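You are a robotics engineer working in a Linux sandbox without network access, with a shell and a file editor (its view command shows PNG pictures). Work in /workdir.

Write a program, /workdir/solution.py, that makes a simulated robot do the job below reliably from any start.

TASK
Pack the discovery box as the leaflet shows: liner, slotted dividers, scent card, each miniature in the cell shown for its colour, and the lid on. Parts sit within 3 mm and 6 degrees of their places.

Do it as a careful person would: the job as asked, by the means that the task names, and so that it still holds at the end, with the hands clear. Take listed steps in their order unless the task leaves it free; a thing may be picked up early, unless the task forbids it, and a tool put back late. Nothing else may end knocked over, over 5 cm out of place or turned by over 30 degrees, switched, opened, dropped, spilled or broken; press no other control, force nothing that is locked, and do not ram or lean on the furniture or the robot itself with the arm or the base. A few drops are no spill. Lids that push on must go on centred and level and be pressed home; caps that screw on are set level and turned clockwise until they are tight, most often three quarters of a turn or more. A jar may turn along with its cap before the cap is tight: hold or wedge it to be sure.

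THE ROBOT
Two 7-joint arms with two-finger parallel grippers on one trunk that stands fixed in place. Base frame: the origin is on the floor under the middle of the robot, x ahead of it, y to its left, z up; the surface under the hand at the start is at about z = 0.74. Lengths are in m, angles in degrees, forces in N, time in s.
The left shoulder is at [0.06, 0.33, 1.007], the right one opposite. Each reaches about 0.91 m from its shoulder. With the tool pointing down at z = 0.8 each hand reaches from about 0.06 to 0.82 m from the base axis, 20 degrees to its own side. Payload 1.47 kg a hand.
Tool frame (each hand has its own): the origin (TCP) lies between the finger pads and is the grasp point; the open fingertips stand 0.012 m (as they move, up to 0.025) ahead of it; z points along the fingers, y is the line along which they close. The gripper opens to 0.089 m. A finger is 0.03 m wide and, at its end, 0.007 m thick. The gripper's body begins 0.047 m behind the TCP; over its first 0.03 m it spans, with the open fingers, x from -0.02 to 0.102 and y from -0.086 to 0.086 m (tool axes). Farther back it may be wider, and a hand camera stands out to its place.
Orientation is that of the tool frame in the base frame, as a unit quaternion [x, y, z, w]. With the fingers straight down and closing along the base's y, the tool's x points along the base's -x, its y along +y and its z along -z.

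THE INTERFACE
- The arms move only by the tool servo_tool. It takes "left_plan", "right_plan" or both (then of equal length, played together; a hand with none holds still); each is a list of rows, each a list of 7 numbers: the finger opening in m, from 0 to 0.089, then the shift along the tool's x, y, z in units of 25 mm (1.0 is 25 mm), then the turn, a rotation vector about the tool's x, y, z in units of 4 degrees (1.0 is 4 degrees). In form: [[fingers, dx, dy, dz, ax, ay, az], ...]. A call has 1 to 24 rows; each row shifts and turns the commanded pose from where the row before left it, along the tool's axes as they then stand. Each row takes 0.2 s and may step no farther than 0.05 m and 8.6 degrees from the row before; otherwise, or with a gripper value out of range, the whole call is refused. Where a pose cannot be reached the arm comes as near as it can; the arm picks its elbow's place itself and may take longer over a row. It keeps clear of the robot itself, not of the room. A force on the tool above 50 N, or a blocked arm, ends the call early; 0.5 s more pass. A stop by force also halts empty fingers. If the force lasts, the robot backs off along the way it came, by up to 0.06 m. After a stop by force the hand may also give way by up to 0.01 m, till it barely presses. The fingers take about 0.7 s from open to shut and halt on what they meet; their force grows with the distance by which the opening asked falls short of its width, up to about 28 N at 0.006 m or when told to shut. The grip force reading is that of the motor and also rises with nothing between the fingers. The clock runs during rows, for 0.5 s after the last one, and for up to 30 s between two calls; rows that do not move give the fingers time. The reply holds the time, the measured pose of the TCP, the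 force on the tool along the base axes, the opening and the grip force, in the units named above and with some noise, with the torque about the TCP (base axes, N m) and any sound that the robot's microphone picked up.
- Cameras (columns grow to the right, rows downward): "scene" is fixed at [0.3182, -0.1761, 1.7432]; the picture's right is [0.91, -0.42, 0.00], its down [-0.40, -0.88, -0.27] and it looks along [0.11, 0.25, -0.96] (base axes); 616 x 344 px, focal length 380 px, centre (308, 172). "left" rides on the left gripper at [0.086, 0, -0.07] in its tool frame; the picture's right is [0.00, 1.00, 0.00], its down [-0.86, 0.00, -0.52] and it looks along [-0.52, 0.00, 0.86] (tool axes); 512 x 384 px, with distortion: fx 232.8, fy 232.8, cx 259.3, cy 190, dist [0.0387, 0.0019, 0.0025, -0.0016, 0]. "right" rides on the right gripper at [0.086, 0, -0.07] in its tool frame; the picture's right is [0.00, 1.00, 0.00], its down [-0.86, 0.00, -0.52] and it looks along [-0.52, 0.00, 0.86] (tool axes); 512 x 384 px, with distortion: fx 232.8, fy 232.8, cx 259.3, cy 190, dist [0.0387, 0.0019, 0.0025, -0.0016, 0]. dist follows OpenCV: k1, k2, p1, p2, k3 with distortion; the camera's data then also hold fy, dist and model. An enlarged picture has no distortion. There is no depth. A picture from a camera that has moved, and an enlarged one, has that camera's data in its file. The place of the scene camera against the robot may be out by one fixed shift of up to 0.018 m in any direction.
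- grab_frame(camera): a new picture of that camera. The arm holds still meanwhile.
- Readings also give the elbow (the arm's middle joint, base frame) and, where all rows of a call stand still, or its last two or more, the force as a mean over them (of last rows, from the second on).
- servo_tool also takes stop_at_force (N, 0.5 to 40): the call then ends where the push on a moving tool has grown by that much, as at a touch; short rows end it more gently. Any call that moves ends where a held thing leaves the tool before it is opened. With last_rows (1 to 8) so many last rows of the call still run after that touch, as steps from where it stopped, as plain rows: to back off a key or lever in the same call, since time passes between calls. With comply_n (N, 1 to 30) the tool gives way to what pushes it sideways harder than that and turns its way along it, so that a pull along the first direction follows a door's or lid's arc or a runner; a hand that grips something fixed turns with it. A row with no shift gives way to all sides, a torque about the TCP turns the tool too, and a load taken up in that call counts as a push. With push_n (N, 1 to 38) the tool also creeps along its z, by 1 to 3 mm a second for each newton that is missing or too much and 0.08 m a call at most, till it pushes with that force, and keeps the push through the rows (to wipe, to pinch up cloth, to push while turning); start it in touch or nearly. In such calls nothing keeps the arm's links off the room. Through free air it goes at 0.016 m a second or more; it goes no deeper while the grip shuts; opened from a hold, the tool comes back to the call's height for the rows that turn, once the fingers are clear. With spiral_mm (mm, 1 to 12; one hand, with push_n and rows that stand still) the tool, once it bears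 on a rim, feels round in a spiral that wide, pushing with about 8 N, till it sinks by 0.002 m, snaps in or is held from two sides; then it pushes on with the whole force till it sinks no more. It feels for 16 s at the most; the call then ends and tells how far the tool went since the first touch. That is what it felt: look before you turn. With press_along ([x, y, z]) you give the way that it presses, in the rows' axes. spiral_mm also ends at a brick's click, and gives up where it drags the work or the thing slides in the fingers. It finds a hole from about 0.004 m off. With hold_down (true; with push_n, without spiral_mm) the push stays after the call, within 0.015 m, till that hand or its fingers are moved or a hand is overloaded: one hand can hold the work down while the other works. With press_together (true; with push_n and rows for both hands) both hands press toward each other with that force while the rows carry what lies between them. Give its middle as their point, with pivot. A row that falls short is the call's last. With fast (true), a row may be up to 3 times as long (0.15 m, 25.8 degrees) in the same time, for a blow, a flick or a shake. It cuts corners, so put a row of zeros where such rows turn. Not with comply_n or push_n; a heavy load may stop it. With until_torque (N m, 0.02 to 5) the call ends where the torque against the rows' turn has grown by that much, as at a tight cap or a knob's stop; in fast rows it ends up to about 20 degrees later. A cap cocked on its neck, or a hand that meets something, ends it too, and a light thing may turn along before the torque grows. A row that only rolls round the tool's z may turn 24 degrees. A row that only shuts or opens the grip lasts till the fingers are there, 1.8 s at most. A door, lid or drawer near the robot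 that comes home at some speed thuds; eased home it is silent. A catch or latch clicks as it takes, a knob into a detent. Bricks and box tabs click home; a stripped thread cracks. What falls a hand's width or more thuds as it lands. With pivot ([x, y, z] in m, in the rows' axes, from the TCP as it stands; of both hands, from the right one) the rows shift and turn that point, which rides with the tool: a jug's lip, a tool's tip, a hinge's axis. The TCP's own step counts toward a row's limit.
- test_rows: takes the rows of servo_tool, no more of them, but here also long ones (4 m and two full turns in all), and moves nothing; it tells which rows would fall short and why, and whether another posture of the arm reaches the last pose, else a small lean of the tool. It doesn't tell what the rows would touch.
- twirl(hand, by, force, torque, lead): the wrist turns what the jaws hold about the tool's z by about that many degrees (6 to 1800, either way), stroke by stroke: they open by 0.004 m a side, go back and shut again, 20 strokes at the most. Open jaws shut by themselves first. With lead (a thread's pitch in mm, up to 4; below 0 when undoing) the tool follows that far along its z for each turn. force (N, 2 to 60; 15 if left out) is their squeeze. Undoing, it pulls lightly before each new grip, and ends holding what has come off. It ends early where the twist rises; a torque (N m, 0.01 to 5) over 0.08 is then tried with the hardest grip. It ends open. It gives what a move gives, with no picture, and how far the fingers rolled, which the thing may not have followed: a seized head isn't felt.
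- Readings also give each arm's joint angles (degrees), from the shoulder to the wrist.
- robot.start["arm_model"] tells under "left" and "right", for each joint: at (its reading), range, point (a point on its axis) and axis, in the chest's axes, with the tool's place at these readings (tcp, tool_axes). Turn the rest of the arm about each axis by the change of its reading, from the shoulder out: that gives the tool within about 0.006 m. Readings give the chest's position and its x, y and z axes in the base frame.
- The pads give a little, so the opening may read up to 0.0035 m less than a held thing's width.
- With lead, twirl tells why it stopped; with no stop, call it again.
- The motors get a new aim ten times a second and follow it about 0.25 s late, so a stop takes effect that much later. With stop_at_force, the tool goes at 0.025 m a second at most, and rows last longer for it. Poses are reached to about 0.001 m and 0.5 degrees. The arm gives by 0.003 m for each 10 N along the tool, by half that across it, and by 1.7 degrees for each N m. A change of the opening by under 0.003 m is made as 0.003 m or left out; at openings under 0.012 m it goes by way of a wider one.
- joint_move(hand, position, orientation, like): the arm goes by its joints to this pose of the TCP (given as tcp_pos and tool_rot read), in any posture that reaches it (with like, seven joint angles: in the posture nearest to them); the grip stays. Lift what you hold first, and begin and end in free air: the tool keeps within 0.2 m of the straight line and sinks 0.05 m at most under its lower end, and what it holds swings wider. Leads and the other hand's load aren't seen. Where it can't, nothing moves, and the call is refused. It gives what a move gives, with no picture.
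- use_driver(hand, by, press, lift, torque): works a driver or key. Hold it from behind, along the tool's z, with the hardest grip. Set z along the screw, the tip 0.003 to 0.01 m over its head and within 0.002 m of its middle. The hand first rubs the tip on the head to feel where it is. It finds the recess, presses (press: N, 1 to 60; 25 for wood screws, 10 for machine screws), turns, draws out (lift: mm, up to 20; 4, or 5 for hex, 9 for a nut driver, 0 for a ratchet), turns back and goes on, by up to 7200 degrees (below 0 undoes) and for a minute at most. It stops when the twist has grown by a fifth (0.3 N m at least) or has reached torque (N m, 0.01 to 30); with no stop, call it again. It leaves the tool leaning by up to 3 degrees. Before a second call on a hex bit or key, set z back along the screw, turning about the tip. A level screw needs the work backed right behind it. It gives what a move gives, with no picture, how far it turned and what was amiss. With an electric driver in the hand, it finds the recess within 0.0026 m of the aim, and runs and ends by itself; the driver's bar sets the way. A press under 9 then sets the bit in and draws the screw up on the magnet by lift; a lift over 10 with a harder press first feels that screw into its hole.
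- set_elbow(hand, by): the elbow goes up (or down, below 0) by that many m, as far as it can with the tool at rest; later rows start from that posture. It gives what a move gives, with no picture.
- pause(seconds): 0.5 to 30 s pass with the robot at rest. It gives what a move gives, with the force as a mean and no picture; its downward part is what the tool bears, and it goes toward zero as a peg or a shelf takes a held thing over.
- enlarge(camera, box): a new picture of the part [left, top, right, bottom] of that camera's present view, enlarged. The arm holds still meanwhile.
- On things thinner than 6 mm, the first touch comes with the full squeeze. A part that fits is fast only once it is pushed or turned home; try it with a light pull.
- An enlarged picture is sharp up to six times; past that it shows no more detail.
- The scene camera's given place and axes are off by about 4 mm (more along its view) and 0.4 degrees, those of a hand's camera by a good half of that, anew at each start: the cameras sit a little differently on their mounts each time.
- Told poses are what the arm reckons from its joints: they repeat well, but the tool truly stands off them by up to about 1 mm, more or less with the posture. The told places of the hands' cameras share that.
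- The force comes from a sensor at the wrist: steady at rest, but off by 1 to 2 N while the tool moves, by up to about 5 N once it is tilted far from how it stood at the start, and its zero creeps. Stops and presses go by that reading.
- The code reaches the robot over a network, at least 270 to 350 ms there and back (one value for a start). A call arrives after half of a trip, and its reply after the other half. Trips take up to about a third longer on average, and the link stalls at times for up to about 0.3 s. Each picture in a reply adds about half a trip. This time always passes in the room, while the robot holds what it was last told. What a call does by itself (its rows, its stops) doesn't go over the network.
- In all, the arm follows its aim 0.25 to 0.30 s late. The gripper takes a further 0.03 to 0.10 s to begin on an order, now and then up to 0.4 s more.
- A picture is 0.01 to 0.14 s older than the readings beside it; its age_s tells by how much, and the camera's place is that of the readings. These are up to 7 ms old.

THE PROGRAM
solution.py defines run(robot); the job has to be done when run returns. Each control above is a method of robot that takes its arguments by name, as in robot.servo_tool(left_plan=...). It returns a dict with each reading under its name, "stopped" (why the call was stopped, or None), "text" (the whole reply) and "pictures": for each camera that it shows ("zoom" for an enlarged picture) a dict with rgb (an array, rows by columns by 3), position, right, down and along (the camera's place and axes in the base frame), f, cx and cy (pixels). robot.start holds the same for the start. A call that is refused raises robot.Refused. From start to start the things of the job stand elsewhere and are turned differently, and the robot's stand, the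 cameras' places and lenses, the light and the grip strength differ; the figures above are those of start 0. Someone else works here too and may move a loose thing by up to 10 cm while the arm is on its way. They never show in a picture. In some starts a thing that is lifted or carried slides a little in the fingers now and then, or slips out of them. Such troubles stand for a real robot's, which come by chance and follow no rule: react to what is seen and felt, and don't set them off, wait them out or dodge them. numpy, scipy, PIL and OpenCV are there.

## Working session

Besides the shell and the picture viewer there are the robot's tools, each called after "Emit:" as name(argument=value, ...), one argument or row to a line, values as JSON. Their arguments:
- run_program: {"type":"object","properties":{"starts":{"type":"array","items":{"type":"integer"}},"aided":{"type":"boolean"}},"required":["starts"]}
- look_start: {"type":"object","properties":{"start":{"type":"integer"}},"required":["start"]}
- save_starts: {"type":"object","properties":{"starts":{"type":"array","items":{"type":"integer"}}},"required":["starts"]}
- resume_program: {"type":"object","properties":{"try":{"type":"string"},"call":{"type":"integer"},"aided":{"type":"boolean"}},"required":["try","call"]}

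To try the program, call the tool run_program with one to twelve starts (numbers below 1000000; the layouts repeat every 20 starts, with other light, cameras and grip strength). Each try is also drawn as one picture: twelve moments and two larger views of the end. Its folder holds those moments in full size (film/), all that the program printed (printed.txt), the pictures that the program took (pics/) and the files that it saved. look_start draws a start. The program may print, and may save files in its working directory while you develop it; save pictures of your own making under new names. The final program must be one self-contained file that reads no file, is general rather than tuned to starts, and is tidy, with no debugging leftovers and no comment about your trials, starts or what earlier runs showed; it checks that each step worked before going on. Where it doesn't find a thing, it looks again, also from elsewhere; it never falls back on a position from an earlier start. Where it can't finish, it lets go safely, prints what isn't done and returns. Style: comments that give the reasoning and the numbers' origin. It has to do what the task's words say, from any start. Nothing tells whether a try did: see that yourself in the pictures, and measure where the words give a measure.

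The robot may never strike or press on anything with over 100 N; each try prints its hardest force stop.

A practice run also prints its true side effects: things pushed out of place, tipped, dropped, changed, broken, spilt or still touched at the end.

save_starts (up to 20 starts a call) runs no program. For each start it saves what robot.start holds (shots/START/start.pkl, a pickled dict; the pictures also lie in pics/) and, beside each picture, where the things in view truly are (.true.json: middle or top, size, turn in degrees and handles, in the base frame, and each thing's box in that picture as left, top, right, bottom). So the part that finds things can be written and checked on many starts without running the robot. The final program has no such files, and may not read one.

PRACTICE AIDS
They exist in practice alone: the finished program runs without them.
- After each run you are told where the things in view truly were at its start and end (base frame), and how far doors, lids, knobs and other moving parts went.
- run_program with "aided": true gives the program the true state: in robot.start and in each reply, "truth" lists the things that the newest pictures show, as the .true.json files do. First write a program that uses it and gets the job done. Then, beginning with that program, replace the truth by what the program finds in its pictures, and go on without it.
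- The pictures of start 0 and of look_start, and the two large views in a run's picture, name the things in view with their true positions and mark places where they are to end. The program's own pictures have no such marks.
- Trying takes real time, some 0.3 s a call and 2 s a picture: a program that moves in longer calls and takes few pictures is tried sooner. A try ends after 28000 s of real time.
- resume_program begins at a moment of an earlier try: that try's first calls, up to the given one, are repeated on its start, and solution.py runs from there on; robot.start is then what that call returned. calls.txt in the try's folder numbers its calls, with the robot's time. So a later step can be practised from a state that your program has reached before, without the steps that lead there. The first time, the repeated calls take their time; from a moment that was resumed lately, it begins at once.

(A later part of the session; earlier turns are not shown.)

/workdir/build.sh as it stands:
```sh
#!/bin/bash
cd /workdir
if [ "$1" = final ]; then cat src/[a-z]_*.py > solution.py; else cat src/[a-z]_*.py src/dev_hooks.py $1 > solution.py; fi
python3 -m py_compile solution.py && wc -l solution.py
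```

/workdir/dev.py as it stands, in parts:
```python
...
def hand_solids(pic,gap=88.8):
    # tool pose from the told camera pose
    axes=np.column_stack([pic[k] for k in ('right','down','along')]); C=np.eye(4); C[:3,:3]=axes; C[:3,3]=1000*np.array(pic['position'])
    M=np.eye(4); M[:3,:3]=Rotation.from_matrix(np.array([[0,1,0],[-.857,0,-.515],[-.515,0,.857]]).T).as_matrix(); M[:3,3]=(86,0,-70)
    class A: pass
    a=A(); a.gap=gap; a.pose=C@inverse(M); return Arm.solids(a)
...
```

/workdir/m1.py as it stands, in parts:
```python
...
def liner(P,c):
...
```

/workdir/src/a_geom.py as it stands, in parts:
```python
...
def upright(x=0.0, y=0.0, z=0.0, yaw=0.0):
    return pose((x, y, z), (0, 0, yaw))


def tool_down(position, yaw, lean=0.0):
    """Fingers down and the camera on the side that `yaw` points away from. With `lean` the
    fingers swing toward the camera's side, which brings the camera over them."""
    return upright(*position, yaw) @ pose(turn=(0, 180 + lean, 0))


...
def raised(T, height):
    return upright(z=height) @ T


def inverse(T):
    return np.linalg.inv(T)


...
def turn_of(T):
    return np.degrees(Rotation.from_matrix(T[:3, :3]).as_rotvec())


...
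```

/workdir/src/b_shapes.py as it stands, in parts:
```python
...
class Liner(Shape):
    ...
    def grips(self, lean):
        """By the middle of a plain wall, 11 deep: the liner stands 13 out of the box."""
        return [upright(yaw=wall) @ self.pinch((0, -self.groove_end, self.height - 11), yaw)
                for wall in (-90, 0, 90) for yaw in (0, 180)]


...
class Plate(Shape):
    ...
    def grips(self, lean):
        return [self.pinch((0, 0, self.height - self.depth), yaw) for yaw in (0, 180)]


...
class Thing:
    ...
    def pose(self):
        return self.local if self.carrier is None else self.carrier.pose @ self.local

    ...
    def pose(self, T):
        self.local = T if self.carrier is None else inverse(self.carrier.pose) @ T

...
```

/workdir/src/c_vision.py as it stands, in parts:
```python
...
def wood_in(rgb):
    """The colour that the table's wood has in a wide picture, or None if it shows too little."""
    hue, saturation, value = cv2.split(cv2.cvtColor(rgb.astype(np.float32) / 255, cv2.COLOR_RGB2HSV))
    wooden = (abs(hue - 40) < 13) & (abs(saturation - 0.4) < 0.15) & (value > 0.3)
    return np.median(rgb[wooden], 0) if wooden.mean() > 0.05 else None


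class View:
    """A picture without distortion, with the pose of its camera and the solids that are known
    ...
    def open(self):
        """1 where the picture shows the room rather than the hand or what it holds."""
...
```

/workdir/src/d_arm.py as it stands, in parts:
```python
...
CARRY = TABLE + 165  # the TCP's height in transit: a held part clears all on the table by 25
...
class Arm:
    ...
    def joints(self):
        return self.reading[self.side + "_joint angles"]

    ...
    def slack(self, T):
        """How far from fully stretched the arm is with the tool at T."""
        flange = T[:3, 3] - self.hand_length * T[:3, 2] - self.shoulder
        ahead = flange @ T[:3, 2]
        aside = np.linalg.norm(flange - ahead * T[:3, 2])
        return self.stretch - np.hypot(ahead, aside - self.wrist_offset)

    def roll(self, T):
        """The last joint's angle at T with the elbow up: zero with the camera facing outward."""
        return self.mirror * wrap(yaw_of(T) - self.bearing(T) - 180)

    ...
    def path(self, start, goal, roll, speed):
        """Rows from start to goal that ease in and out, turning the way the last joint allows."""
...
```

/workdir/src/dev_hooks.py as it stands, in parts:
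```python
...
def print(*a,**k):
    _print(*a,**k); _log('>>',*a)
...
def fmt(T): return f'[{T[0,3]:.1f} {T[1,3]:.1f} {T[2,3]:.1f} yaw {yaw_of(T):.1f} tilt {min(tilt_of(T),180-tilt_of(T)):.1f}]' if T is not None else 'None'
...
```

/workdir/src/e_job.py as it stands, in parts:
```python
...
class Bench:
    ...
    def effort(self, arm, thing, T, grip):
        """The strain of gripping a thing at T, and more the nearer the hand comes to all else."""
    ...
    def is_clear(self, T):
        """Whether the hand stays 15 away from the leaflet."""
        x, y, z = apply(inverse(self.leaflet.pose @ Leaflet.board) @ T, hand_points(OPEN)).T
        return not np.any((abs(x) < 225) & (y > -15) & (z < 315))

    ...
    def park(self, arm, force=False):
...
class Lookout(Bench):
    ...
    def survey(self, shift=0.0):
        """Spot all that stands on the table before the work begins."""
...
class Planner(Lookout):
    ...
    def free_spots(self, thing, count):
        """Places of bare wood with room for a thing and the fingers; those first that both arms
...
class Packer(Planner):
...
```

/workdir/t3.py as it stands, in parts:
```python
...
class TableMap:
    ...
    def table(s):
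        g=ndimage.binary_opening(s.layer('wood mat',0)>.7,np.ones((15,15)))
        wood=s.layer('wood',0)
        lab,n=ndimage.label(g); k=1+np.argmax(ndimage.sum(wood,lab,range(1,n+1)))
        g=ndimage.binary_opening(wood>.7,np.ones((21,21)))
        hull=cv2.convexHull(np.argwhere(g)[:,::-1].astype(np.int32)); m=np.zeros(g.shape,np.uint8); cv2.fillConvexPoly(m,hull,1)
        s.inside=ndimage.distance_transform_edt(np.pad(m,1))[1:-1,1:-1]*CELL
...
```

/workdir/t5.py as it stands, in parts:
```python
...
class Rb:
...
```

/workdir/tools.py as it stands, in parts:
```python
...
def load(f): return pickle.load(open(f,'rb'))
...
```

```bash
cd /workdir; sed -n 341,650p src/e_job.py; ls runs; cat dev.py; cat t5.py; cat lg.py
```

```text
        thing.pose = best.pose

    def measure_base(self, arm):
        """Fit the box or liner from where the hand is. Returns the view, or None if it has gone."""
        view = self.picture(arm, self.base.corners(6))
        view.solids += [solid for thing in self.things if thing.carrier is self.base
                        for solid in thing.solids()]
        result = fit([view], self.base.shape, self.base.pose, (1.5, 1.5, 0.7, 0.5, 0.5, 0.8))
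        if result.matched > 0.6:
            self.base.pose = result.pose
            return view
        return None


class Planner(Lookout):
    """Choosing the arm, the grip and the way round in which a part goes into its seat."""

    def best_seat(self, arm, shape, grip, seat):
        """The easiest of a seat's equal turns for a grip, as (strain, turned seat)."""
        options = []
        for k in range(shape.symmetry):
            turned = seat @ upright(yaw=360 * k / shape.symmetry)
            cost = self.strain(arm, self.base.pose @ turned @ grip)
            if isinstance(shape, Miniature):
                # Next to the card there is room only for fingers that close along it.
                across = abs((turned @ grip)[1, 1])
                cost += np.inf if seat[1, 3] > 30 and across > 0.3 else across * (1 - across) * 4
            options.append((cost, turned))
        return cheapest(options)

    def direct_plans(self, thing, T, seat):
        """All ways to take a thing from T to a seat in one go, as (cost, arm, grip). A lean adds
        reach, but beyond 20 degrees the fingers would not clear the cells."""
        for arm, lean in itertools.product(self.arms, thing.shape.leans[:3]):
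            for grip in thing.shape.grips(lean):
                cost = self.effort(arm, thing, T, grip)
                if cost < np.inf:
                    yield cost + self.best_seat(arm, thing.shape, grip, seat)[0] + (lean / 10) ** 2, arm, grip

    def free_spots(self, thing, count):
        """Places of bare wood with room for a thing and the fingers; those first that both arms
        reach well."""
        room = np.linalg.norm(np.ptp(thing.shape.extent, axis=0)) / 2 + 22
        spots = self.bare[self.table.inset(self.bare) > room]
        for other in self.around(thing):
            spots = spots[other.inset(spots) < -room]
        chosen = []
        for spot in spots[np.argsort(np.linalg.norm(spots - (450, 0, TABLE), axis=1))]:
            if len(chosen) < count and all(np.linalg.norm(spot - other) > 60 for other in chosen):
                chosen.append(spot)
        return chosen

    def relay_plans(self, thing, grips, attitudes, onward):
        """Ways to set a thing down on a free spot for a new grip, as (cost, arm, grip, place).
        onward(place) is what the rest will cost from there."""
        picks = sorted(((self.effort(arm, thing, thing.pose, grip) + extra, arm, grip)
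                        for arm in self.arms for extra, grip in grips), key=lambda pick: pick[0])
        for spot, heading in itertools.product(self.free_spots(thing, 10), range(0, 360, 45)):
            for equals in attitudes:
                places = [upright(*spot, heading) @ attitude for attitude in equals]
                cost, *plan = cheapest((cost + self.effort(arm, thing, place, grip), arm, grip, place)
                                       for cost, arm, grip in picks[:24] if cost < np.inf
                                       for place in places)
                if cost < np.inf:
                    yield cost + onward(places[0]), *plan

    def plan(self, thing, seat):
        """Which arm takes a thing by which grip, and the place on the table where it has to be
        set down for a new grip (None if it can go straight to its seat)."""
        shape = thing.shape
        if isinstance(shape, Miniature) and tilt_of(thing.pose) > 12:
            # It is stood up at once if a grip allows that, else first laid down a better way round.
            def onward(place):
                return 0 if tilt_of(place) < 1 else 4 + min(
                    self.effort(arm, thing, place, grip) for arm in self.arms
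                    for grip in shape.fallen_grips() if grip[2, 2] < -0.5)
            plans = list(self.relay_plans(
                thing, [(0, grip) for grip in shape.fallen_grips()],
                [[np.eye(4)], [shape.lying @ upright(yaw=90 * k) for k in range(4)]], onward))
        else:
            plans = [(*plan, None) for plan in self.direct_plans(thing, thing.pose, seat)]
            if cheapest(plans)[0] > 2.5 and not isinstance(shape, Plate):
                @cache
                def from_spot(x, y):
                    return 2 + cheapest(self.direct_plans(thing, upright(x, y, TABLE), seat))[0]
                plans += self.relay_plans(
                    thing, [(lean / 50, grip) for lean in shape.leans for grip in shape.grips(lean)],
                    [[np.eye(4)]], lambda place: from_spot(*place[:2, 3]))
        cost, *plan = cheapest(plans)
        if cost == np.inf:
            raise Lost(f"the {thing.name} is out of reach")
        return plan

    def likely_arms(self, thing, seat):
        """The arms, the one that will probably take the thing first."""
        plans = list(self.direct_plans(thing, thing.pose, seat))
        return sorted(self.arms, key=lambda arm: min(
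            [cost for cost, by, _ in plans if by is arm]
            + [9 + np.linalg.norm(thing.pose[:3, 3] - arm.shoulder)]))


# ---------------------------------------------------------------- the job

# The seats leave 0.5 to 1 of play, about what the arm errs by: where it is blocked, try beside.
NUDGES = ((0, 0), (0, 0), (0.8, 0), (-0.8, 0), (0, 0.8), (0, -0.8), (1.3, 1.3), (-1.3, -1.3),
          (1.3, -1.3), (-1.3, 1.3))


class Packer(Planner):
    def pick(self, arm, thing, grip):
        """Come down with the fingers 4.5 clear on each side, shut them and lift."""
        T, width = thing.pose @ grip, thing.shape.span(grip)
        up = unit(Z - T[2, 1] * T[:3, 1])  # as near to the vertical as the pads allow
        top = max(thing.corners()[:, 2].max(), TABLE + 62)  # nothing else stands higher than that
        hover = max(top + 8 - apply(T, hand_points(OPEN if width > 50 else width))[:, 2].min(), 20)
        self.go(arm, pose(hover * up) @ T, opening=width + 9)
        thing.settled = False
        if arm.feel_to(T, 4, 2.5) > 2:
            arm.move(pose(hover * up) @ T)
            raise Trouble(f"the fingers met something above the {thing.name}")
        arm.grip(0)
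        if not -3.5 < arm.gap - width < 1.5 or arm.gap < 0.5:
            arm.grip(max(arm.gap, width) + 8)
            arm.move(pose(hover * up) @ T)
            raise Trouble(f"the fingers missed the {thing.name}")
        # The pads centre and square it; only the hand's error along them stays.
        error = inverse(arm.pose) @ T
        thing.local = pose(error[:3, 3] * (1, 0, 1), turn_of(error) * Y) @ inverse(grip)
        thing.carrier, arm.load, arm.load_width = arm, thing, arm.gap
        if arm.feel_to(raised(arm.aim, 20), 10, 4):
            raise Trouble(f"the {thing.name} did not come free")

    def release(self, arm, carrier):
        arm.let_go(carrier)
        arm.grip(arm.gap + 6.5)
        arm.move(raised(arm.aim, 30))

    def set_down(self, arm, place):
        thing = arm.load

        def at(height):
            return raised(place, height) @ inverse(thing.local)
        self.go(arm, at(70))
        if arm.feel_to(at(8), 4, 4):
            arm.move(at(70))
            self.bare = self.bare[np.linalg.norm(self.bare - place[:3, 3], axis=1) > 70]
            raise Trouble(f"the spot for the {thing.name} is not free")
        arm.feel_to(at(-8), 3, 0.8)
        self.release(arm, None)
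        thing.pose, thing.settled = place, tilt_of(place) < 1

    def put_aside(self, arm):
        """Set the load down, the way it hangs, on whatever free spot the hand reaches."""
        thing, grip = arm.load, inverse(arm.load.local)
        attitudes = [np.eye(4)]
        if isinstance(thing.shape, Miniature):
            attitudes += [thing.shape.lying @ upright(yaw=90 * k) for k in range(4)]
        cost, *place = cheapest(
            (self.effort(arm, thing, place, grip) + tilt_of(place) / 30, place)
            for spot in self.free_spots(thing, 12) for heading in range(0, 360, 30)
            for place in upright(*spot, heading) @ attitudes)
        if cost == np.inf:
            raise Lost(f"there is no room to set the {thing.name} down")
        self.set_down(arm, *place)

    def line_up(self, arm, seat):
        """Hover over the seat and measure both it and the load. Returns the seat as it is used."""
        thing, shape = arm.load, arm.load.shape
        for _ in range(3):
            cost, turned = self.best_seat(arm, shape, inverse(thing.local), seat)
            if cost == np.inf:
                raise Trouble(f"the seat of the {thing.name} is out of this hand's reach")

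            def hover():  # 10 over the card's top
                foot = self.base.pose @ turned
                return raised(foot, TABLE + 72 - foot[2, 3]) @ inverse(thing.local)
            self.go(arm, hover() @ pose(shape.peek))
            view = self.measure_base(arm)
            if view:
                if not shape.wide:
                    near = apply(thing.local, corners_of(shape.extent, 6))
                    view = arm.picture(apply(arm.pose, [*near[near[:, 0] > -30], (0, 0, 10)]))
                self.measure_held(arm, view)
                arm.move(hover())
                return turned
            self.locate(self.base, self.arms)
        raise Trouble(f"the {self.base.name} does not show under the {thing.name}")

    def insert(self, arm, seat):
        """Lower the load into its seat by feel. Returns how far above home it was let go."""
        thing, shape = arm.load, arm.load.shape
        for nudge in NUDGES:
            turned = self.line_up(arm, seat)
            home = self.base.pose @ upright(*nudge) @ turned @ inverse(thing.local)
            arm.move(raised(home, shape.mouth + 4))
            arm.move(raised(home, shape.mouth + 3))
            if not (arm.feel_to(raised(home, shape.mouth - 6), 4, 0.8)
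                    or arm.feel_to(raised(home, max(shape.stop_short, 4)), 5, 2) > 1.5):
                if not shape.stop_short:
                    arm.feel_to(raised(home, -6), shape.push, 0.7)
                height = arm.pose[2, 3] - home[2, 3]
                # The mat lies 4 under the box's floor: without a floor the box has been moved.
                if height > -3 and (shape.wide or self.measure_base(arm)):
                    self.release(arm, self.base)
                    thing.local = turned
                    return height
            arm.feel_to(raised(arm.aim, home[2, 3] + shape.mouth + 4 - arm.aim[2, 3]), 10, 4)
        raise Trouble(f"the {thing.name} does not go in")

    def press(self, arm, plate):
        """Push a plate home with shut fingers. Returns how far above home it stays."""
        T = plate.pose @ tool_down((0, 0, plate.shape.height + finger_tip(0)), 0)
        T = min((T @ upright(yaw=yaw) for yaw in (0, 180)), key=lambda t: difference(t, arm.aim)[1])
        arm.move(raised(T, 16), opening=0)
        arm.feel_to(raised(T, -6), 5, 1)
        height = arm.pose[2, 3] - T[2, 3]
        arm.move(raised(T, 30))
        return height

    def is_home(self, thing, seat):
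        """Whether a thing is within 2.5 mm and 5 degrees of its seat, one way round or another."""
        turns = range(0, 360, 360 // thing.shape.symmetry)
        return any(np.all(np.less(difference(thing.pose, self.base.pose @ seat @ upright(yaw=turn)),
                                  (2.5, 5))) for turn in turns)

    def fetch(self, thing, seat):
        """Find a thing and take it, with a grip that will do for its seat. Returns the arm, or
        None if the thing is found in its seat."""
        for _ in range(5):
            arms = self.likely_arms(thing, seat)
            if thing in self.plates:
                self.locate_in_rack(thing, arms)
            elif isinstance(thing.shape, Miniature):
                self.locate_miniature(thing, arms)
            else:
                self.locate(thing, arms)
            if self.is_home(thing, seat):
                thing.ride_on(self.base)
                return None
            arm, grip, place = self.plan(thing, seat)
            self.pick(arm, thing, grip)
            if place is None:
                return arm
            self.set_down(arm, place)
        raise Trouble(f"the {thing.name} gives no grip that suits its seat")

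    def pack(self, thing, seat):
        slot = thing.local
        for _ in range(8):
            try:
                if thing.carrier in self.arms and thing not in self.plates:
                    self.put_aside(thing.carrier)
                arm = thing.carrier if thing.carrier in self.arms else self.fetch(thing, seat)
                height = self.insert(arm, seat) if arm else 0
                if thing in self.plates[:4] and height > 2:
                    height = self.press(arm, thing)
                if height > 2.5:
                    raise Lost(f"the {thing.name} stands {height:.0f} mm proud")
                return
            except Dropped as trouble:
                print(f"Trouble: {trouble}.")
                thing.pose = upright(*thing.pose[:2, 3], TABLE, yaw_of(thing.pose))
                if thing in self.plates:
                    thing.carrier, thing.local = self.rack, slot
            except Lost:
                raise
            except Trouble as trouble:
                print(f"Trouble: {trouble}.")
        raise Trouble(f"the {thing.name} could not be packed")

    def prepare(self):
        """Find everything, read the leaflet and calibrate. Returns the cells' colours."""
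        for arm in self.arms[::-1]:
            self.park(arm)
        if self.survey() and self.survey(40) and (missing := self.survey(-40)):
            raise Lost(f"not found: {', '.join(missing)}")
        colours = self.read_leaflet()
        for arm in self.arms[::-1]:
            self.calibrate(arm)
        return colours

    def work(self):
        colours = self.prepare()
        self.locate(self.box, self.arms)
        # The box takes the liner either way round; the card's side goes where it is easy to reach.
        seats = [upright(yaw=yaw) @ upright(0, -Liner.offset, Box.floor) for yaw in (0, 180)]
        self.pack(self.liner, min(seats, key=lambda seat: min(
            self.strain(self.left, self.box.pose @ seat @ upright(0, 56) @ grip) for grip in CARD.grips(0))))
        self.liner.ride_on(None)
        self.box.ride_on(self.liner)
        self.base = self.liner
        half = Liner.pitch / 2
        for plate, seat in zip(self.plates, (upright(0, half), upright(0, -half), upright(half, yaw=90),
                                             upright(-half, yaw=90), upright(0, np.mean(Liner.pocket)))):
            self.pack(plate, seat)
        for colour, cell in zip(colours, CELLS):
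            self.pack(self.miniatures[colour], upright(*cell))
        self.pack(self.lid, upright(0, Liner.offset, Box.height - Box.floor))
        for arm in self.arms:
            self.park(arm)


def run(robot):
    try:
        Packer(robot).work()
    except Trouble as trouble:
        print("Not done:", trouble)
002_start1
003_start6
004_start6
005_start6
006_start6
007_start6
008_start20
008_start21
009_start42
009_start43
009_start44
009_start45
009_start46
009_start47
009_start48
009_start49
009_start50
010_start51
010_start52
010_start53
010_start54
010_start55
010_start56
010_start57
010_start58
010_start59
011_start100
011_start101
011_start103
011_start106
012_start106
013_start120
013_start121
013_start122
013_start126
014_start140
014_start141
014_start142
014_start152
import json,glob,sys,os,pickle,time
_src=''.join(open(f).read() for f in sorted(glob.glob('src/[a-z]_*.py')))
exec(compile(_src,'solution','exec'))
def load_pic(png):
    d=json.load(open(png[:-4]+'.json')); d['rgb']=cv2.imread(png)[:,:,::-1].copy(); return d
def truth_of(layout):
    return json.load(open(f'shots/{layout}/pics/000_scene.true.json'))['things']
def hand_solids(pic,gap=88.8):
    # tool pose from the told camera pose
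    axes=np.column_stack([pic[k] for k in ('right','down','along')]); C=np.eye(4); C[:3,:3]=axes; C[:3,3]=1000*np.array(pic['position'])
    M=np.eye(4); M[:3,:3]=Rotation.from_matrix(np.array([[0,1,0],[-.857,0,-.515],[-.515,0,.857]]).T).as_matrix(); M[:3,3]=(86,0,-70)
    class A: pass
    a=A(); a.gap=gap; a.pose=C@inverse(M); return Arm.solids(a)
def survey_views(layout):
    fs=sorted(f for f in glob.glob(f'sv/{layout}/*.png') if '/000_' not in f)
    return [View(p,solids=hand_solids(p)) for p in map(load_pic,fs)]
def overlay(view,shape,T,im=None):
    if im is None: im=view.rgb[:,:,::-1].copy()
    e=Edges(view,shape,T,1.5)
    if e.count:
        sc=max(0.5,2*e.pixel)
        off,found=e.nearest(sc)
        for u,o,f in zip(view.project(e.points),off,found):
            cv2.circle(im,tuple((u*16).astype(int).tolist()),12,(0,255,0) if f and abs(o)<0.6*sc else (255,0,255),-1,cv2.LINE_AA,4)
    return im
def fmt(T): return f'[{T[0,3]:.1f} {T[1,3]:.1f} {T[2,3]:.1f} yaw {yaw_of(T):.1f} tilt {min(tilt_of(T),180-tilt_of(T)):.1f}]'
def fmt6(D): return np.round(np.r_[D[:3,3],turn_of(D)],2).tolist()
def grid(ims,n,out='v/a.png',scale=1):
    h=max(i.shape[0] for i in ims); w=max(i.shape[1] for i in ims)
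    ims=[cv2.copyMakeBorder(i,0,h-i.shape[0],0,w-i.shape[1],0) for i in ims]
    while len(ims)%n: ims.append(np.zeros_like(ims[0]))
    im=np.vstack([np.hstack(ims[i:i+n]) for i in range(0,len(ims),n)])
    cv2.imwrite(out,im if scale==1 else cv2.resize(im,None,fx=scale,fy=scale,interpolation=cv2.INTER_AREA))
def load_fit(path):
    d=pickle.load(open(path,'rb')); vs=[]
    for w in d['views']:
        T=w['told']; pic=dict(rgb=cv2.imdecode(w['rgb'],1),f=w['focal'][0],fy=w['focal'][1],cx=w['centre'][0],cy=w['centre'][1],position=T[:3,3]/1000,right=T[:3,0],down=T[:3,1],along=T[:3,2])
        v=View(pic,solids=w['solids'],wood=w.get('wood',180*WOOD)); v.pose=w['pose'].copy(); vs.append(v)
    a=d['attrs']; nm=d['shape']
    if nm=='Plate': sh=CARD if a['length']==85 else BLACK_DIVIDER if a['colour']=='black' else YELLOW_DIVIDER
    elif nm=='Miniature': sh=Miniature(a['colour'])
    elif nm=='Rack': 
        b=Bench(type('R',(),dict(start=pickle.load(open('shots/0/start.pkl','rb'))))); sh=b.rack.shape
        for t in b.plates[:5-a['n']]: t.carrier=None
    else: sh=globals()[nm]()
    d['views']=vs; d['shape']=sh
    return d
from dev import *
class Rb:
    def __init__(s,l): s.start=pickle.load(open(f'shots/{l}/start.pkl','rb'))
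def packer(l):
    P=Packer(Rb(l)); vs=[]
    for i,f in enumerate(sorted(f for f in glob.glob(f'sv/{l}/*.png') if '/000_' not in f)):
        p=load_pic(f)
        if i!=3: vs.append(View(p,solids=hand_solids(p),wood=wood_in(p['rgb'])))
    P.overview=lambda shift=0: vs
    P.missing=P.survey()
    return P
def one(l):
    t0=time.time(); P=packer(l); t1=time.time(); tr={t['name']:t for t in truth_of(l)[::-1]}; bad=P.missing
    for t,n in [(P.box,'discovery box'),(P.liner,'grooved liner')]+[(m,m.name) for m in P.miniatures.values()]:
        c=1000*np.array(tr[n]['centre'])
        if t.local is None or np.linalg.norm(t.pose[:2,3]-c[:2])>9: bad.append(t.name)
        t.pose=upright(c[0],c[1],740,tr[n]['yaw'])
    seats = [upright(yaw=yaw) @ upright(0, -Liner.offset, Box.floor) for yaw in (0, 180)]
    seats.sort(key=lambda seat: min(P.strain(P.left, P.box.pose @ seat @ upright(0, 56) @ grip) for grip in CARD.grips(0)))
    def pl(t,s):
        try:
            a,g,p=P.plan(t,s); return f'{a.side[0]}{180-tilt_of(t.pose@g):.0f}:{P.effort(a,t,t.pose,g):.1f}'+('' if p is None else f'>({p[0,3]:.0f},{p[1,3]:.0f},{tilt_of(p):.0f})')
        except Trouble: return 'XX'
    out=[pl(P.liner,seats[0])]; P.liner.pose=P.box.pose@seats[0]; P.base=P.liner; h=16.5
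    for t,seat in zip(P.plates,(upright(0,h),upright(0,-h),upright(h,0,0,90),upright(-h,0,0,90),upright(0,55.85))): out.append(pl(t,seat)); t.carrier=P.liner; t.local=seat
    out.append('|')
    for c,cell in zip(SCENTS,CELLS): out.append(pl(P.miniatures[c],upright(*cell)))
    out+=['|',pl(P.lid,upright(0,2.9,26.3)),'| lying']
    t2=time.time(); rng=np.random.default_rng(l)
    for c in SCENTS[:2]:
        m=P.miniatures[c]; m.pose=upright(*m.pose[:3,3],rng.uniform(0,360))@m.shape.lying; out.append(pl(m,upright()))
    return ' '.join([str(l),str(bad),*out,f'{t1-t0:.0f}s {t2-t1:.0f}s {time.time()-t2:.0f}s'])
if __name__=='__main__':
    import multiprocessing as mp
    for r in mp.Pool(os.cpu_count()).imap(one,range(20)): print(r,flush=True)
import sys,re
# lg.py run pattern before after
L=open(f'runs/{sys.argv[1]}/log.txt').read().split('\n'); pat=re.compile(sys.argv[2]); b,a=int(sys.argv[3]),int(sys.argv[4]); w=int(sys.argv[5]) if len(sys.argv)>5 else 190
keep=sorted({j for i,l in enumerate(L) if pat.search(l) for j in range(max(i-b,0),min(i+a+1,len(L)))})
last=-1
for j in keep:
    if j!=last+1: print('--',j)
    l=re.sub(r' +',' ',L[j]).replace('miniature','min').replace('the commanded pose is now the measured one','')
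    if 'fallen' in l: l=re.sub(r'd=\[.*?\]','',l)
    print(l[:w]); last=j
```

View /workdir/start0/pics/000_scene.png

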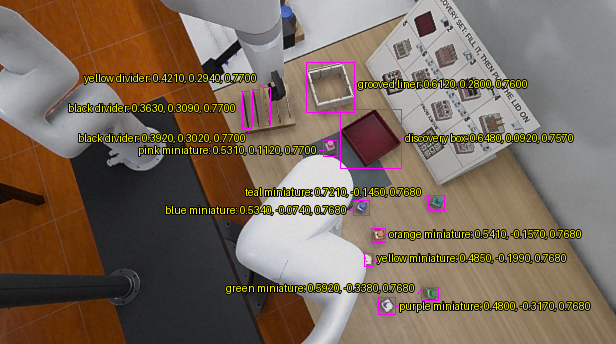

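```bash
cd /workdir; cat runs/014_start142/printed.txt | head -30; python3 lg.py 014_start142 'out of reach' 25 2; ls runs/014_start142 runs/014_start142/fits | head -120 | tr '\n' ' '
```

```text
FAILED red miniature the red miniature is out of reach
Trouble: the orange miniature slipped out of the fingers.
Trouble: the right hand did not arrive (67 mm short).
Trouble: the right hand did not arrive (68 mm short).
Trouble: the right hand did not arrive (70 mm short).
Trouble: the right hand did not arrive (67 mm short).
Trouble: the right hand did not arrive (66 mm short).
Trouble: the right hand did not arrive (68 mm short).
Trouble: the right hand did not arrive (69 mm short).
FAILED orange miniature the orange miniature could not be packed
Trouble: the right hand did not arrive (14 mm short).
y(robot))
         ~~~~^^^^^^^^^^^^^
  File "solution.py", line 1728, in run
    Packer(robot).work()
    ~~~~~~~~~~~~~~~~~~^^
  File "solution.py", line 1720, in work
    self.pack(self.miniatures[colour], upright(*cell))
    ~~~~~~~~~^^^^^^^^^^^^^^^^^^^^^^^^^^^^^^^^^^^^^^^^^
  File "solution.py", line 1858, in pack
    try: _pack(self,thing,seat)
         ~~~~~^^^^^^^^^^^^^^^^^
  File "solution.py", line 1791, in g
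    try: return f(self,*a,**k)
                ~^^^^^^^^^^^^^
  File "solution.py", line 1675, in pack
    self.put_aside(thing.carrier)
    ~~~~~~~~~~~~~~^^^^^^^^^^^^^^^
  File "solution.py", line 1791, in g
    try: return f(self,*a,**k)
-- 135
 feel l 842>833 short=0.0 err=[-0.3, -0.0, 0.1] dF=[-0.2, 0.0, -0.1] gap=2.1 c187
 feel l 833>808 short=0.0 err=[-0.5, -0.6, 0.0] dF=[0.1, -0.1, 0.0] gap=2.1 c188
 fit039 Liner m=0.99 n=86 [673.7 70.9 747.7 yaw 133.3 tilt 0.0] d=[1.5, -0.03, 0.07, -0.03, 0.02, 0.13] 
press left second yellow divider c191 j=[50, 63, -54, 60, 48, 77, 48] [684.4 58.3 837.3 yaw -136.4 tilt 0.3]
 feel l 824>802 short=4.1 err=[0.7, -0.7, 4.0] dF=[-0.2, -0.1, 0.9] gap=0.0 c193
pack scent card c194
locate rack c194
 spot Rack 0.66 [447.9 298.2 740.0 yaw -93.9 tilt 0.0]
 fit040 Rack m=0.99 n=97 [448.3 296.9 741.8 yaw -94.1 tilt 0.7] d=[1.31, 0.51, 0.79, 0.64, 0.15, -0.15] 
 fit041 Plate m=0.99 n=97 [508.1 292.6 746.5 yaw -94.1 tilt 0.6] d=[0.0, -0.01, 0.01, -0.02, -0.0, 0.0] 
 plan left span 1 tool [507.3 292.5 818.9 yaw 85.9 tilt 0.6] effort 0.3 place None 0s
pick left scent card c196 j=[110, 18, -108, 133, 21, 55, -12] [475.5 297.1 904.9 yaw -179.9 tilt 0.2]
 feel l 839>819 short=0.0 err=[-0.8, -0.8, 0.4] dF=[0.2, -0.2, 0.3] gap=9.7 c199
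 feel l 819>839 short=0.0 err=[-0.7, -0.1, 0.3] dF=[-0.1, 0.1, -0.1] gap=1.2 c201
line_up left c201 j=[122, -15, -116, 132, -20, 43, -75] [506.6 292.4 839.2 yaw 85.9 tilt 0.8]
 fit042 Liner m=1.00 n=202 [674.1 70.3 747.2 yaw 133.4 tilt 0.0] d=[-0.67, 0.18, -0.5, 0.04, -0.02, 0.08] 
 fit043 Plate m=1.00 n=106 [618.0 18.1 811.7 yaw -46.9 tilt 0.1] d=[0.83, -0.36, 0.29, 0.16, 0.22, 0.26] 
 feel l 863>854 short=0.0 err=[0.0, -0.1, -0.6] dF=[0.0, 0.0, -0.1] gap=1.2 c208
 feel l 854>824 short=0.0 err=[-0.3, 0.2, -1.0] dF=[0.0, 0.0, 0.3] gap=1.2 c209
 feel l 824>814 short=7.0 err=[-0.2, 0.1, 7.0] dF=[0.2, -0.3, 0.4] gap=1.2 c210
 fit044 Liner m=0.96 n=136 [674.1 70.3 747.4 yaw 133.3 tilt 0.1] d=[0.02, -0.07, 0.16, 0.07, 0.08, -0.05] 
pack red min c213
locate_min red min c213
 spot Miniature red 0.92 [884.5 -165.5 740.0 yaw -0.0 tilt 0.0]
 fit045 Miniature m=0.99 n=89 [881.0 -165.9 741.0 yaw 18.3 tilt 0.8] d=[-3.47, 0.54, -0.05, -0.65, 0.5, 3.28] 
>> FAILED red min the red min is out of reach
pack orange min c216
locate_min orange min c216
runs/014_start142: calls.txt film film.png fits log.txt pics printed.txt solution.py  runs/014_start142/fits: 001_Leaflet.jpg 001_Leaflet.pkl 002_Lid.jpg 002_Lid.pkl 003_Lid.jpg 003_Lid.pkl 004_Box.jpg 004_Box.pkl 005_Box.jpg 005_Box.pkl 006_Liner.jpg 006_Liner.pkl 007_Liner.jpg 007_Liner.pkl 008_Liner.jpg 008_Liner.pkl 009_Liner.jpg 009_Liner.pkl 010_Box.jpg 010_Box.pkl 011_Liner.jpg 011_Liner.pkl 012_Box.jpg 012_Box.pkl 013_Liner.jpg 013_Liner.pkl 014_Rack.jpg 014_Rack.pkl 015_Plate.jpg 015_Plate.pkl 016_Liner.jpg 016_Liner.pkl 017_Plate.jpg 017_Plate.pkl 018_Liner.jpg 018_Liner.pkl 019_Rack.jpg 019_Rack.pkl 020_Plate.jpg 020_Plate.pkl 021_Liner.jpg 021_Liner.pkl 022_Plate.jpg 022_Plate.pkl 023_Liner.jpg 023_Liner.pkl 024_Plate.jpg 024_Plate.pkl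 025_Liner.jpg 025_Liner.pkl 026_Rack.jpg 026_Rack.pkl 027_Plate.jpg 027_Plate.pkl 028_Liner.jpg 028_Liner.pkl 029_Plate.jpg 029_Plate.pkl 030_Liner.jpg 030_Liner.pkl 031_Rack.jpg 031_Rack.pkl 032_Plate.jpg 032_Plate.pkl 033_Liner.jpg 033_Liner.pkl 034_Plate.jpg 034_Plate.pkl 035_Liner.jpg 035_Liner.pkl 036_Plate.jpg 036_Plate.pkl 037_Liner.jpg 037_Liner.pkl 038_Plate.jpg 038_Plate.pkl 039_Liner.jpg 039_Liner.pkl 040_Rack.jpg 040_Rack.pkl 041_Plate.jpg 041_Plate.pkl 042_Liner.jpg 042_Liner.pkl 043_Plate.jpg 043_Plate.pkl 044_Liner.jpg 044_Liner.pkl 045_Miniature.jpg 045_Miniature.pkl 046_Miniature.jpg 046_Miniature.pkl 047_Fallen.jpg 047_Fallen.pkl 048_Fallen.jpg 048_Fallen.pkl 049_Fallen.jpg 049_Fallen.pkl 050_Fallen.jpg 050_Fallen.pkl 051_Fallen.jpg 051_Fallen.pkl 052_Fallen.jpg 052_Fallen.pkl 053_Fallen.jpg 053_Fallen.pkl 054_Fallen.jpg 054_Fallen.pkl 055_Fallen.jpg 
```

```bash
cd /workdir; ls runs/014_start142/pics | head -30 | tr '\n' ' '; cat > t18.py <<'E'
from t5 import *
def packer_run(run,l):
    P=Packer(Rb(l)); fs=sorted(f for f in glob.glob(f'runs/{run}/pics/*.png') if '/000_' not in f)[:6]
    vs=[View(p,solids=hand_solids(p),wood=wood_in(p['rgb'])) for p in map(load_pic,fs)]
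    P.overview=lambda shift=0: vs; P.missing=P.survey(); P.vs=vs
    return P
if __name__=='__main__':
    P=packer_run('014_start142',2)
    print(P.missing,fmt(P.table.pose),P.table.shape.extent,len(P.bare),fmt(P.leaflet.pose))
    m=P.miniatures['red']; m.pose=upright(881,-165.9,741,18.3)
    P.liner.pose=upright(674,70,747,133.3); P.base=P.liner
    print(np.round(P.free_spots(m,10)))
    for arm in P.arms:
        for lean in m.shape.leans:
            gs=m.shape.grips(lean)
            print(arm.side,lean,[ (round(arm.slack(m.pose@g)),round(arm.slack(raised(m.pose@g,CARRY-(m.pose@g)[2,3]))),P.is_clear(m.pose@g),round(P.effort(arm,m,m.pose,g),1)) for g in gs if arm.slack(m.pose@g)>-5])
E
python3 t18.py
```

```text
000_left.json 000_left.png 000_right.json 000_right.png 000_scene.json 000_scene.png 009_left.json 009_left.png 011_left.json 011_left.png 014_left.json 014_left.png 018_right.json 018_right.png 021_right.json 021_right.png 023_right.json 023_right.png 026_zoom.json 026_zoom.png 031_zoom.json 031_zoom.png 035_zoom.json 035_zoom.png 039_zoom.json 039_zoom.png 044_zoom.json 044_zoom.png 048_zoom.json 048_zoom.png [] [674.0 -118.0 740.0 yaw -0.0 tilt 0.0] [[-323.99993896 -531.99987793   -0.        ]
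 [ 323.99993896  531.99987793    0.        ]] 4236 [814.0 94.0 741.0 yaw -88.0 tilt 0.0]
[[ 532.  -34.  740.]
 [ 538.  -94.  740.]
 [ 592.  -36.  740.]
 [ 538. -164.  740.]
 [ 474. -220.  740.]
 [ 580.  210.  740.]
 [ 710.  -66.  740.]
 [ 640.  206.  740.]
 [ 476. -288.  740.]
 [ 640. -218.  740.]]
left 0 []
left 10 []
left 20 []
left 33 []
left 48 []
right 0 []
right 10 []
right 20 []
right 33 [(7, 3, False, inf), (16, 13, False, inf), (16, 14, False, inf), (7, 4, False, inf)]
right 48 [(18, 20, False, inf), (41, 45, False, inf), (51, 57, False, inf), (51, 57, False, inf), (42, 46, False, inf), (20, 22, False, inf)]
```

```bash
cd /workdir; python3 lg.py 014_start142 'did not arrive' 4 0 170 | head -40; head -c 1200 runs/014_start142/calls.txt; grep -n "test_rows" -r exp*.py lib0.py old/* | head; grep -rh -i "fall short\|falls short\|would" runs/00[2-4]*/printed.txt | head -8 | cut -c1-400
```

```text
-- 181
overview c263
 blob [ 420. -212. 785.]
examine orange min c277
 joint_move [-14.5, -39.4, 0.0, 135.7, -0.1, 83.8, -14.6] [0.3298, -0.4004, 1.0596] c282
>> Trouble: the right hand did not arrive (67 mm short).
-- 190
 fallen050 Miniature m=0.36 n=94 [339.8 -301.5 729.0 yaw 1.2 tilt 9.5]  mid [ 338. -297. 757.] axis [-0.07 0.15 0.99] ['TRUE [0.421, -0.212, 0.768] yaw -26.0 tilt 0']
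 blob [ 424.089424 -210.87551839 782. ]
examine orange min c299
 joint_move [-14.4, -39.2, -0.2, 135.5, 0.0, 83.9, -14.7] [0.3305, -0.4007, 1.0595] c304
>> Trouble: the right hand did not arrive (68 mm short).
-- 199
 fallen051 Miniature m=0.29 n=115 [338.2 -298.1 733.2 yaw 0.5 tilt 0.4]  mid [ 338. -298. 761.] axis [-0. 0.01 1. ] ['TRUE [0.421, -0.212, 0.768] yaw -26.0 tilt 0']
 blob [ 424.089424 -210.87551839 782. ]
examine orange min c321
 joint_move [-14.7, -39.4, 0.2, 135.6, 0.1, 83.9, -14.6] [0.3302, -0.3997, 1.0595] c326
>> Trouble: the right hand did not arrive (70 mm short).
-- 208
 fallen052 Miniature m=0.27 n=114 [337.9 -296.0 732.7 yaw -1.0 tilt 0.3]  mid [ 338. -296. 761.] axis [0.01 0. 1. ] ['TRUE [0.421, -0.212, 0.768] yaw -26.0 tilt 0']
 blob [ 424.089424 -210.87551839 785. ]
examine orange min c343
 joint_move [-14.7, -39.4, 0.2, 135.7, -0.1, 83.8, -14.4] [0.3301, -0.3996, 1.0594] c348
>> Trouble: the right hand did not arrive (67 mm short).
-- 217
 fallen053 Miniature m=0.29 n=115 [338.0 -295.6 731.7 yaw 89.1 tilt 0.7]  mid [ 338. -295. 760.] axis [-0. 0.01 1. ] ['TRUE [0.421, -0.212, 0.768] yaw -26.0 tilt 0']
 blob [ 424.089424 -210.87551839 785. ]
examine orange min c365
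 joint_move [-14.9, -39.5, 0.2, 135.6, 0.1, 83.9, -14.7] [0.3299, -0.3998, 1.0602] c370
>> Trouble: the right hand did not arrive (66 mm short).
-- 226
 fallen054 Miniature m=0.28 n=115 [338.5 -297.1 730.1 yaw 3.6 tilt 0.8]  mid [ 338. -297. 758.] axis [-0.01 -0.01 1. ] ['TRUE [0.421, -0.212, 0.768] yaw -26.0 tilt 0']
 blob [ 424.089424 -210.87551839 782. ]
examine orange min c387
 joint_move [-14.6, -39.5, 0.0, 135.7, 0.0, 83.9, -14.6] [0.3302, -0.4002, 1.0599] c392
>> Trouble: the right hand did not arrive (68 mm short).
-- 235
 fallen055 Miniature m=0.36 n=105 [339.7 -302.9 731.0 yaw 2.5 tilt 10.8]  mid [ 338. -298. 759.] axis [-0.05 0.18 0.98] ['TRUE [0.421, -0.212, 0.768] yaw -26.0 tilt 0']
 blob [ 424.089424 -210.87551839 782. ]
examine orange min c409
1 5.6 s servo_tool
2 8.9 s servo_tool
3 14.6 s servo_tool
4 17.9 s servo_tool
5 20.4 s servo_tool
6 20.7 s grab_frame
7 24.2 s servo_tool
8 24.6 s grab_frame
9 28.3 s servo_tool
10 28.6 s grab_frame
11 33.4 s servo_tool
12 35.9 s servo_tool
13 36.2 s grab_frame
14 39.7 s servo_tool
15 40.1 s grab_frame
16 44.0 s servo_tool
17 44.3 s grab_frame
18 61.7 s servo_tool
19 62.0 s enlarge
20 67.4 s servo_tool
21 72.7 s servo_tool
22 73.0 s enlarge
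23 79.5 s servo_tool
24 82.8 s servo_tool
25 83.2 s enlarge
26 89.1 s servo_tool
27 91.2 s servo_tool
28 91.5 s enlarge
29 97.6 s servo_tool
30 102.9 s servo_tool
31 103.3 s enlarge
32 109.8 s servo_tool
33 114.5 s servo_tool
34 114.8 s enlarge
35 121.1 s servo_tool
36 125.8 s joint_move
37 131.3 s servo_tool
38 131.6 s enlarge
39 135.5 s servo_tool
40 135.9 s enlarge
41 140.2 s servo_tool
42 146.7 s servo_tool
43 148.4 s servo_tool
44 153.8 s joint_move
45 159.7 s servo_tool
46 161.8 s servo_tool
47 162.2 s enlarge
48 166.1 s servo_tool
49 166.4 s enlarge
50 170.9 s servo_tool
51 171.3 s enlarge
52 176.4 s servo_tool
53 176.7 s enlarge
54 180.6 s servo_tool
55 181.0 s enlarge
56 187.4 s servo_tool
57 188.7 s servo_tool
58 193.3 s joint_move
59 
```

```bash
cd /workdir; python3 - <<'E'
import pickle,json,numpy as np
s=pickle.load(open('shots/0/start.pkl','rb'))
m=s['arm_model']['right']
for k,v in m.items(): print(k,np.round(np.array(v),3).tolist() if not isinstance(v,str) else v)
for l in range(20):
    t=json.load(open(f'shots/{l}/pics/000_scene.true.json'))['things']
    print(l,[ (x['name'][:6],round(x['centre'][0]*1000),round(x['centre'][1]*1000)) for x in t if x['name'] in('discovery box','scent card') or 'lid' in x['name']], 'min x range',min(round(x['centre'][0]*1000) for x in t if 'mini' in x['name']),max(round(x['centre'][0]*1000) for x in t if 'mini' in x['name']))
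E
```

```text
at [49.77, -16.19, -11.46, 116.22, -3.26, 79.65, -140.74]
range [[-175.0, 175.0], [-116.0, 118.0], [-175.0, 175.0], [-3.0, 181.0], [-175.0, 175.0], [-95.0, 178.0], [-175.0, 175.0]]
point [[0.06, -0.33, 0.0], [0.06, -0.33, 0.0], [0.007, -0.392, 0.281], [0.047, -0.361, 0.296], [0.321, -0.142, 0.31], [0.321, -0.142, 0.31], [0.38, -0.094, 0.214]]
axis [[0.0, 0.0, 1.0], [-0.763, 0.646, 0.0], [-0.18, -0.213, 0.96], [-0.625, 0.779, 0.055], [0.761, 0.624, -0.179], [-0.634, 0.773, -0.0], [0.001, -0.0, -1.0]]Traceback (most recent call last):
    return bound(*args, **kwds)
numpy._core._exceptions._UFuncOutputCastingError: Cannot cast ufunc 'multiply' output from dtype('float64') to dtype('bool') with casting rule 'same_kind'

During handling of the above exception, another exception occurred:

Traceback (most recent call last):
  File "<stdin>", line 4, in <module>
numpy._core._exceptions._UFuncOutputCastingError: Cannot cast ufunc 'multiply' output from dtype('float64') to dtype('bool') with casting rule 'same_kind'
```

```bash
cd /workdir; cat > exp3.py <<'E'

def run(robot):
    P=Packer(robot)
    for arm in P.arms[::-1]: P.park(arm)
    rng=np.random.default_rng(0); out=[]
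    arm=P.right
    for i in range(700):
        p=(rng.uniform(150,600),rng.uniform(-550,150),rng.choice([760,800,900,1000]))
        lean=rng.choice([0,0,20,55,55,90,-35]); yaw=rng.uniform(0,360)
        T=tool_down(p,yaw,lean)
        if abs(arm.roll(T))>150 or arm.slack(T)<6: continue
        poses,_=arm.path(arm.aim,T,arm.joints[6],30)
        poses=[poses[k] for k in np.linspace(0,len(poses)-1,5).astype(int)[1:]]
        rows=[];before=arm.aim
        for Q in poses:
            st=inverse(before)@Q; rows.append([float(v) for v in (0.08,*st[:3,3]/25,*turn_of(st)/4)]); before=Q
        try: r=robot.test_rows(right_plan=rows)
        except robot.Refused as e: r={'text':'REFUSED '+str(e)}
        out.append((p,yaw,lean,T,{k:v for k,v in r.items() if k!='pictures'}))
        if i<2: print(r)
    pickle.dump(out,open('reach.pkl','wb'))
E
./build.sh exp3.py
```

```text
1846 solution.py
```

Emit:
run_program(
  starts=[0],
  aided=true,
)

```text
start 0: the program ran to its end; ended at 207 s after 561 calls; force stops 0; side effects: none; picture: runs/015_start0/film.png
truly, at the start (base frame, m): discovery box middle [0.648, 0.092, 0.757], turned -172.0 degrees; grooved liner middle [0.612, 0.28, 0.76], turned -10.0 degrees; black divider middle [0.363, 0.309, 0.77], turned -104.0 degrees; yellow divider middle [0.421, 0.294, 0.77], turned -104.0 degrees; black divider middle [0.392, 0.302, 0.77], turned -104.0 degrees; yellow divider middle [0.45, 0.287, 0.77], turned -104.0 degrees; scent card middle [0.479, 0.28, 0.773], turned -104.0 degrees; red miniature middle [0.516, 0.017, 0.77], turned 99.0 degrees; orange miniature middle [0.541, -0.157, 0.768], turned -18.0 degrees; yellow miniature middle [0.485, -0.199, 0.768], turned -111.0 degrees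; green miniature middle [0.592, -0.338, 0.768], turned 66.0 degrees; teal miniature middle [0.721, -0.145, 0.768], turned 131.0 degrees; blue miniature middle [0.534, -0.074, 0.768], turned -143.0 degrees; purple miniature middle [0.48, -0.317, 0.768], turned -172.0 degrees; pink miniature middle [0.531, 0.112, 0.77], turned 87.0 degrees; white miniature middle [0.431, -0.247, 0.768], turned 133.0 degrees
truly, at the end (base frame, m): discovery box middle [0.648, 0.092, 0.757], turned -172.0 degrees; grooved liner middle [0.612, 0.28, 0.76], turned -10.0 degrees; black divider middle [0.363, 0.309, 0.77], turned -104.0 degrees; yellow divider middle [0.421, 0.294, 0.77], turned -104.0 degrees; black divider middle [0.392, 0.302, 0.77], turned -104.0 degrees; yellow divider middle [0.45, 0.287, 0.77], turned -104.0 degrees; scent card middle [0.479, 0.28, 0.773], turned -104.0 degrees; red miniature middle [0.516, 0.017, 0.77], turned 99.0 degrees; orange miniature middle [0.541, -0.157, 0.768], turned -18.0 degrees; yellow miniature middle [0.485, -0.199, 0.768], turned -111.0 degrees; green miniature middle [0.592, -0.338, 0.768], turned 66.0 degrees; teal miniature middle [0.721, -0.145, 0.768], turned 131.0 degrees; blue miniature middle [0.534, -0.074, 0.768], turned -143.0 degrees; purple miniature middle [0.48, -0.317, 0.768], turned -172.0 degrees; pink miniature middle [0.531, 0.112, 0.77], turned 87.0 degrees; white miniature middle [0.431, -0.247, 0.768], turned 133.0 degrees
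{'stopped': None, 'text': 'every row is in reach', 'every row is in reach': '', 'truth': [{'name': 'discovery box', 'centre': [0.648, 0.092, 0.757], 'size': [0.117, 0.123, 0.03], 'yaw': -172.0, 'tilt': 2, 'foot_top_z': [0.74, 0.774]}, {'name': 'grooved liner', 'centre': [0.612, 0.28, 0.76], 'size': [0.109, 0.115, 0.04], 'yaw': -10.0, 'tilt': 0, 'foot_top_z': [0.74, 0.78]}, {'name': 'black divider', 'centre': [0.363, 0.309, 0.77], 'size': [0.102, 0.002, 0.036], 'yaw': -104.0, 'tilt': 0, 'foot_top_z': [0.752, 0.788]}, {'name': 'yellow divider', 'centre': [0.421, 0.294, 0.77], 'size': [0.102, 0.002, 0.036], 'yaw': -104.0, 'tilt': 0, 'foot_top_z': [0.752, 0.788]}, {'name': 'black divider', 'centre': [0.392, 0.302, 0.77], 'size': [0.102, 0.002, 0.036], 'yaw': -104.0, 'tilt': 0, 'foot_top_z': [0.752, 0.788]}, {'name': 'yellow divider', 'centre': [0.45, 0.287, 0.77], 'size': [0.102, 0.002, 0.036], 'yaw': -104.0, 'tilt': 0, 'foot_top_z': [0.752, 0.788]}, {'name': 'scent card', 'centre': [0.479, 0.28, 0.773], 'size': [0.085, 0.001, 0.058], 'yaw': -104.0, 'tilt': 0, 'foot_top_z': [0.744, 0.802]}, {'name': 'red miniature', 'centre': [0.516, 0.017, 0.77], 'size': [0.029, 0.029, 0.056], 'yaw': 99.0, 'tilt': 0, 'foot_top_z': [0.742, 0.798]}, {'name': 'orange miniature', 'centre': [0.541, -0.157, 0.768], 'size': [0.029, 0.029, 0.056], 'yaw': -18.0, 'tilt': 0, 'foot_top_z': [0.74, 0.796]}, {'name': 'yellow miniature', 'centre': [0.485, -0.199, 0.768], 'size': [0.029, 0.029, 0.056], 'yaw': -111.0, 'tilt': 0, 'foot_top_z': [0.74, 0.796]}, {'name': 'green miniature', 'centre': [0.592, -0.338, 0.768], 'size': [0.029, 0.029, 0.056], 'yaw': 66.0, 'tilt': 0, 'foot_top_z': [0.74, 0.796]}, {'name': 'teal miniature', 'centre': [0.721, -0.145, 0.768], 'size': [0.029, 0.029, 0.056], 'yaw': 131.0, 'tilt':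 0, 'foot_top_z': [0.74, 0.796]}, {'name': 'blue miniature', 'centre': [0.534, -0.074, 0.768], 'size': [0.029, 0.029, 0.056], 'yaw': -143.0, 'tilt': 0, 'foot_top_z': [0.74, 0.796]}, {'name': 'purple miniature', 'centre': [0.48, -0.317, 0.768], 'size': [0.029, 0.029, 0.056], 'yaw': -172.0, 'tilt': 0, 'foot_top_z': [0.74, 0.796]}, {'name': 'pink miniature', 'centre': [0.531, 0.112, 0.77], 'size': [0.029, 0.029, 0.056], 'yaw': 87.0, 'tilt': 0, 'foot_top_z': [0.742, 0.798]}, {'name': 'white miniature', 'centre': [0.431, -0.247, 0.768], 'size': [0.029, 0.029, 0.056], 'yaw': 133.0, 'tilt': 0, 'foot_top_z': [0.74, 0.796]}], 'pictures': {}}
```

```bash
cd /workdir; cat > t19.py <<'E'
from t5 import *
import collections,re
out=pickle.load(open('runs/015_start0/reach.pkl','rb'))
P=Packer(Rb(0)); arm=P.right
C=collections.Counter(re.sub(r'-?[\d.]+','N',o[4]['text'])[:260] for o in out)
for k,v in C.most_common(9): print(v,repr(k))
E
python3 t19.py
```

```text
498 'every row is in reach'
13 "right hand would fall short: row N (row N: the arm would meet the robot's body; short by N m and N degrees; no clear posture reaches the last pose from here; it does with the tool turned by [N, N, N] degrees about the base axes)"
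8 'right hand would fall short: row N, N, N (row N: joint N at its end (N is at the shoulder); short by N m and N degrees; no clear posture reaches the last pose from here)'
7 'right hand would fall short: row N, N (row N: joint N, N at its end (N is at the shoulder); short by N m and N degrees; another posture of the arm reaches the last pose)'
4 'right hand would fall short: row N, N (row N: joint N, N at its end (N is at the shoulder); short by N m and N degrees; no clear posture reaches the last pose from here; it does with the tool turned by [N, N, N] degrees about the base axes)'
4 'right hand would fall short: row N, N, N (row N: joint N, N at its end (N is at the shoulder); short by N m and N degrees; no clear posture reaches the last pose from here; it does with the tool turned by [N, N, N] degrees about the base axes)'
3 'right hand would fall short: row N, N (row N: joint N, N at its end (N is at the shoulder); short by N m and N degrees; no clear posture reaches the last pose from here)'
2 "right hand would fall short: row N, N, N (row N: the arm would meet the robot's body; short by N m and N degrees; no clear posture reaches the last pose from here; it does with the tool turned by [N, N, N] degrees about the base axes)"
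2 'right hand would fall short: row N, N (row N: joint N at its end (N is at the shoulder); short by N m and N degrees; no clear posture reaches the last pose from here; it does with the tool turned by [N, N, N] degrees about the base axes)'
```

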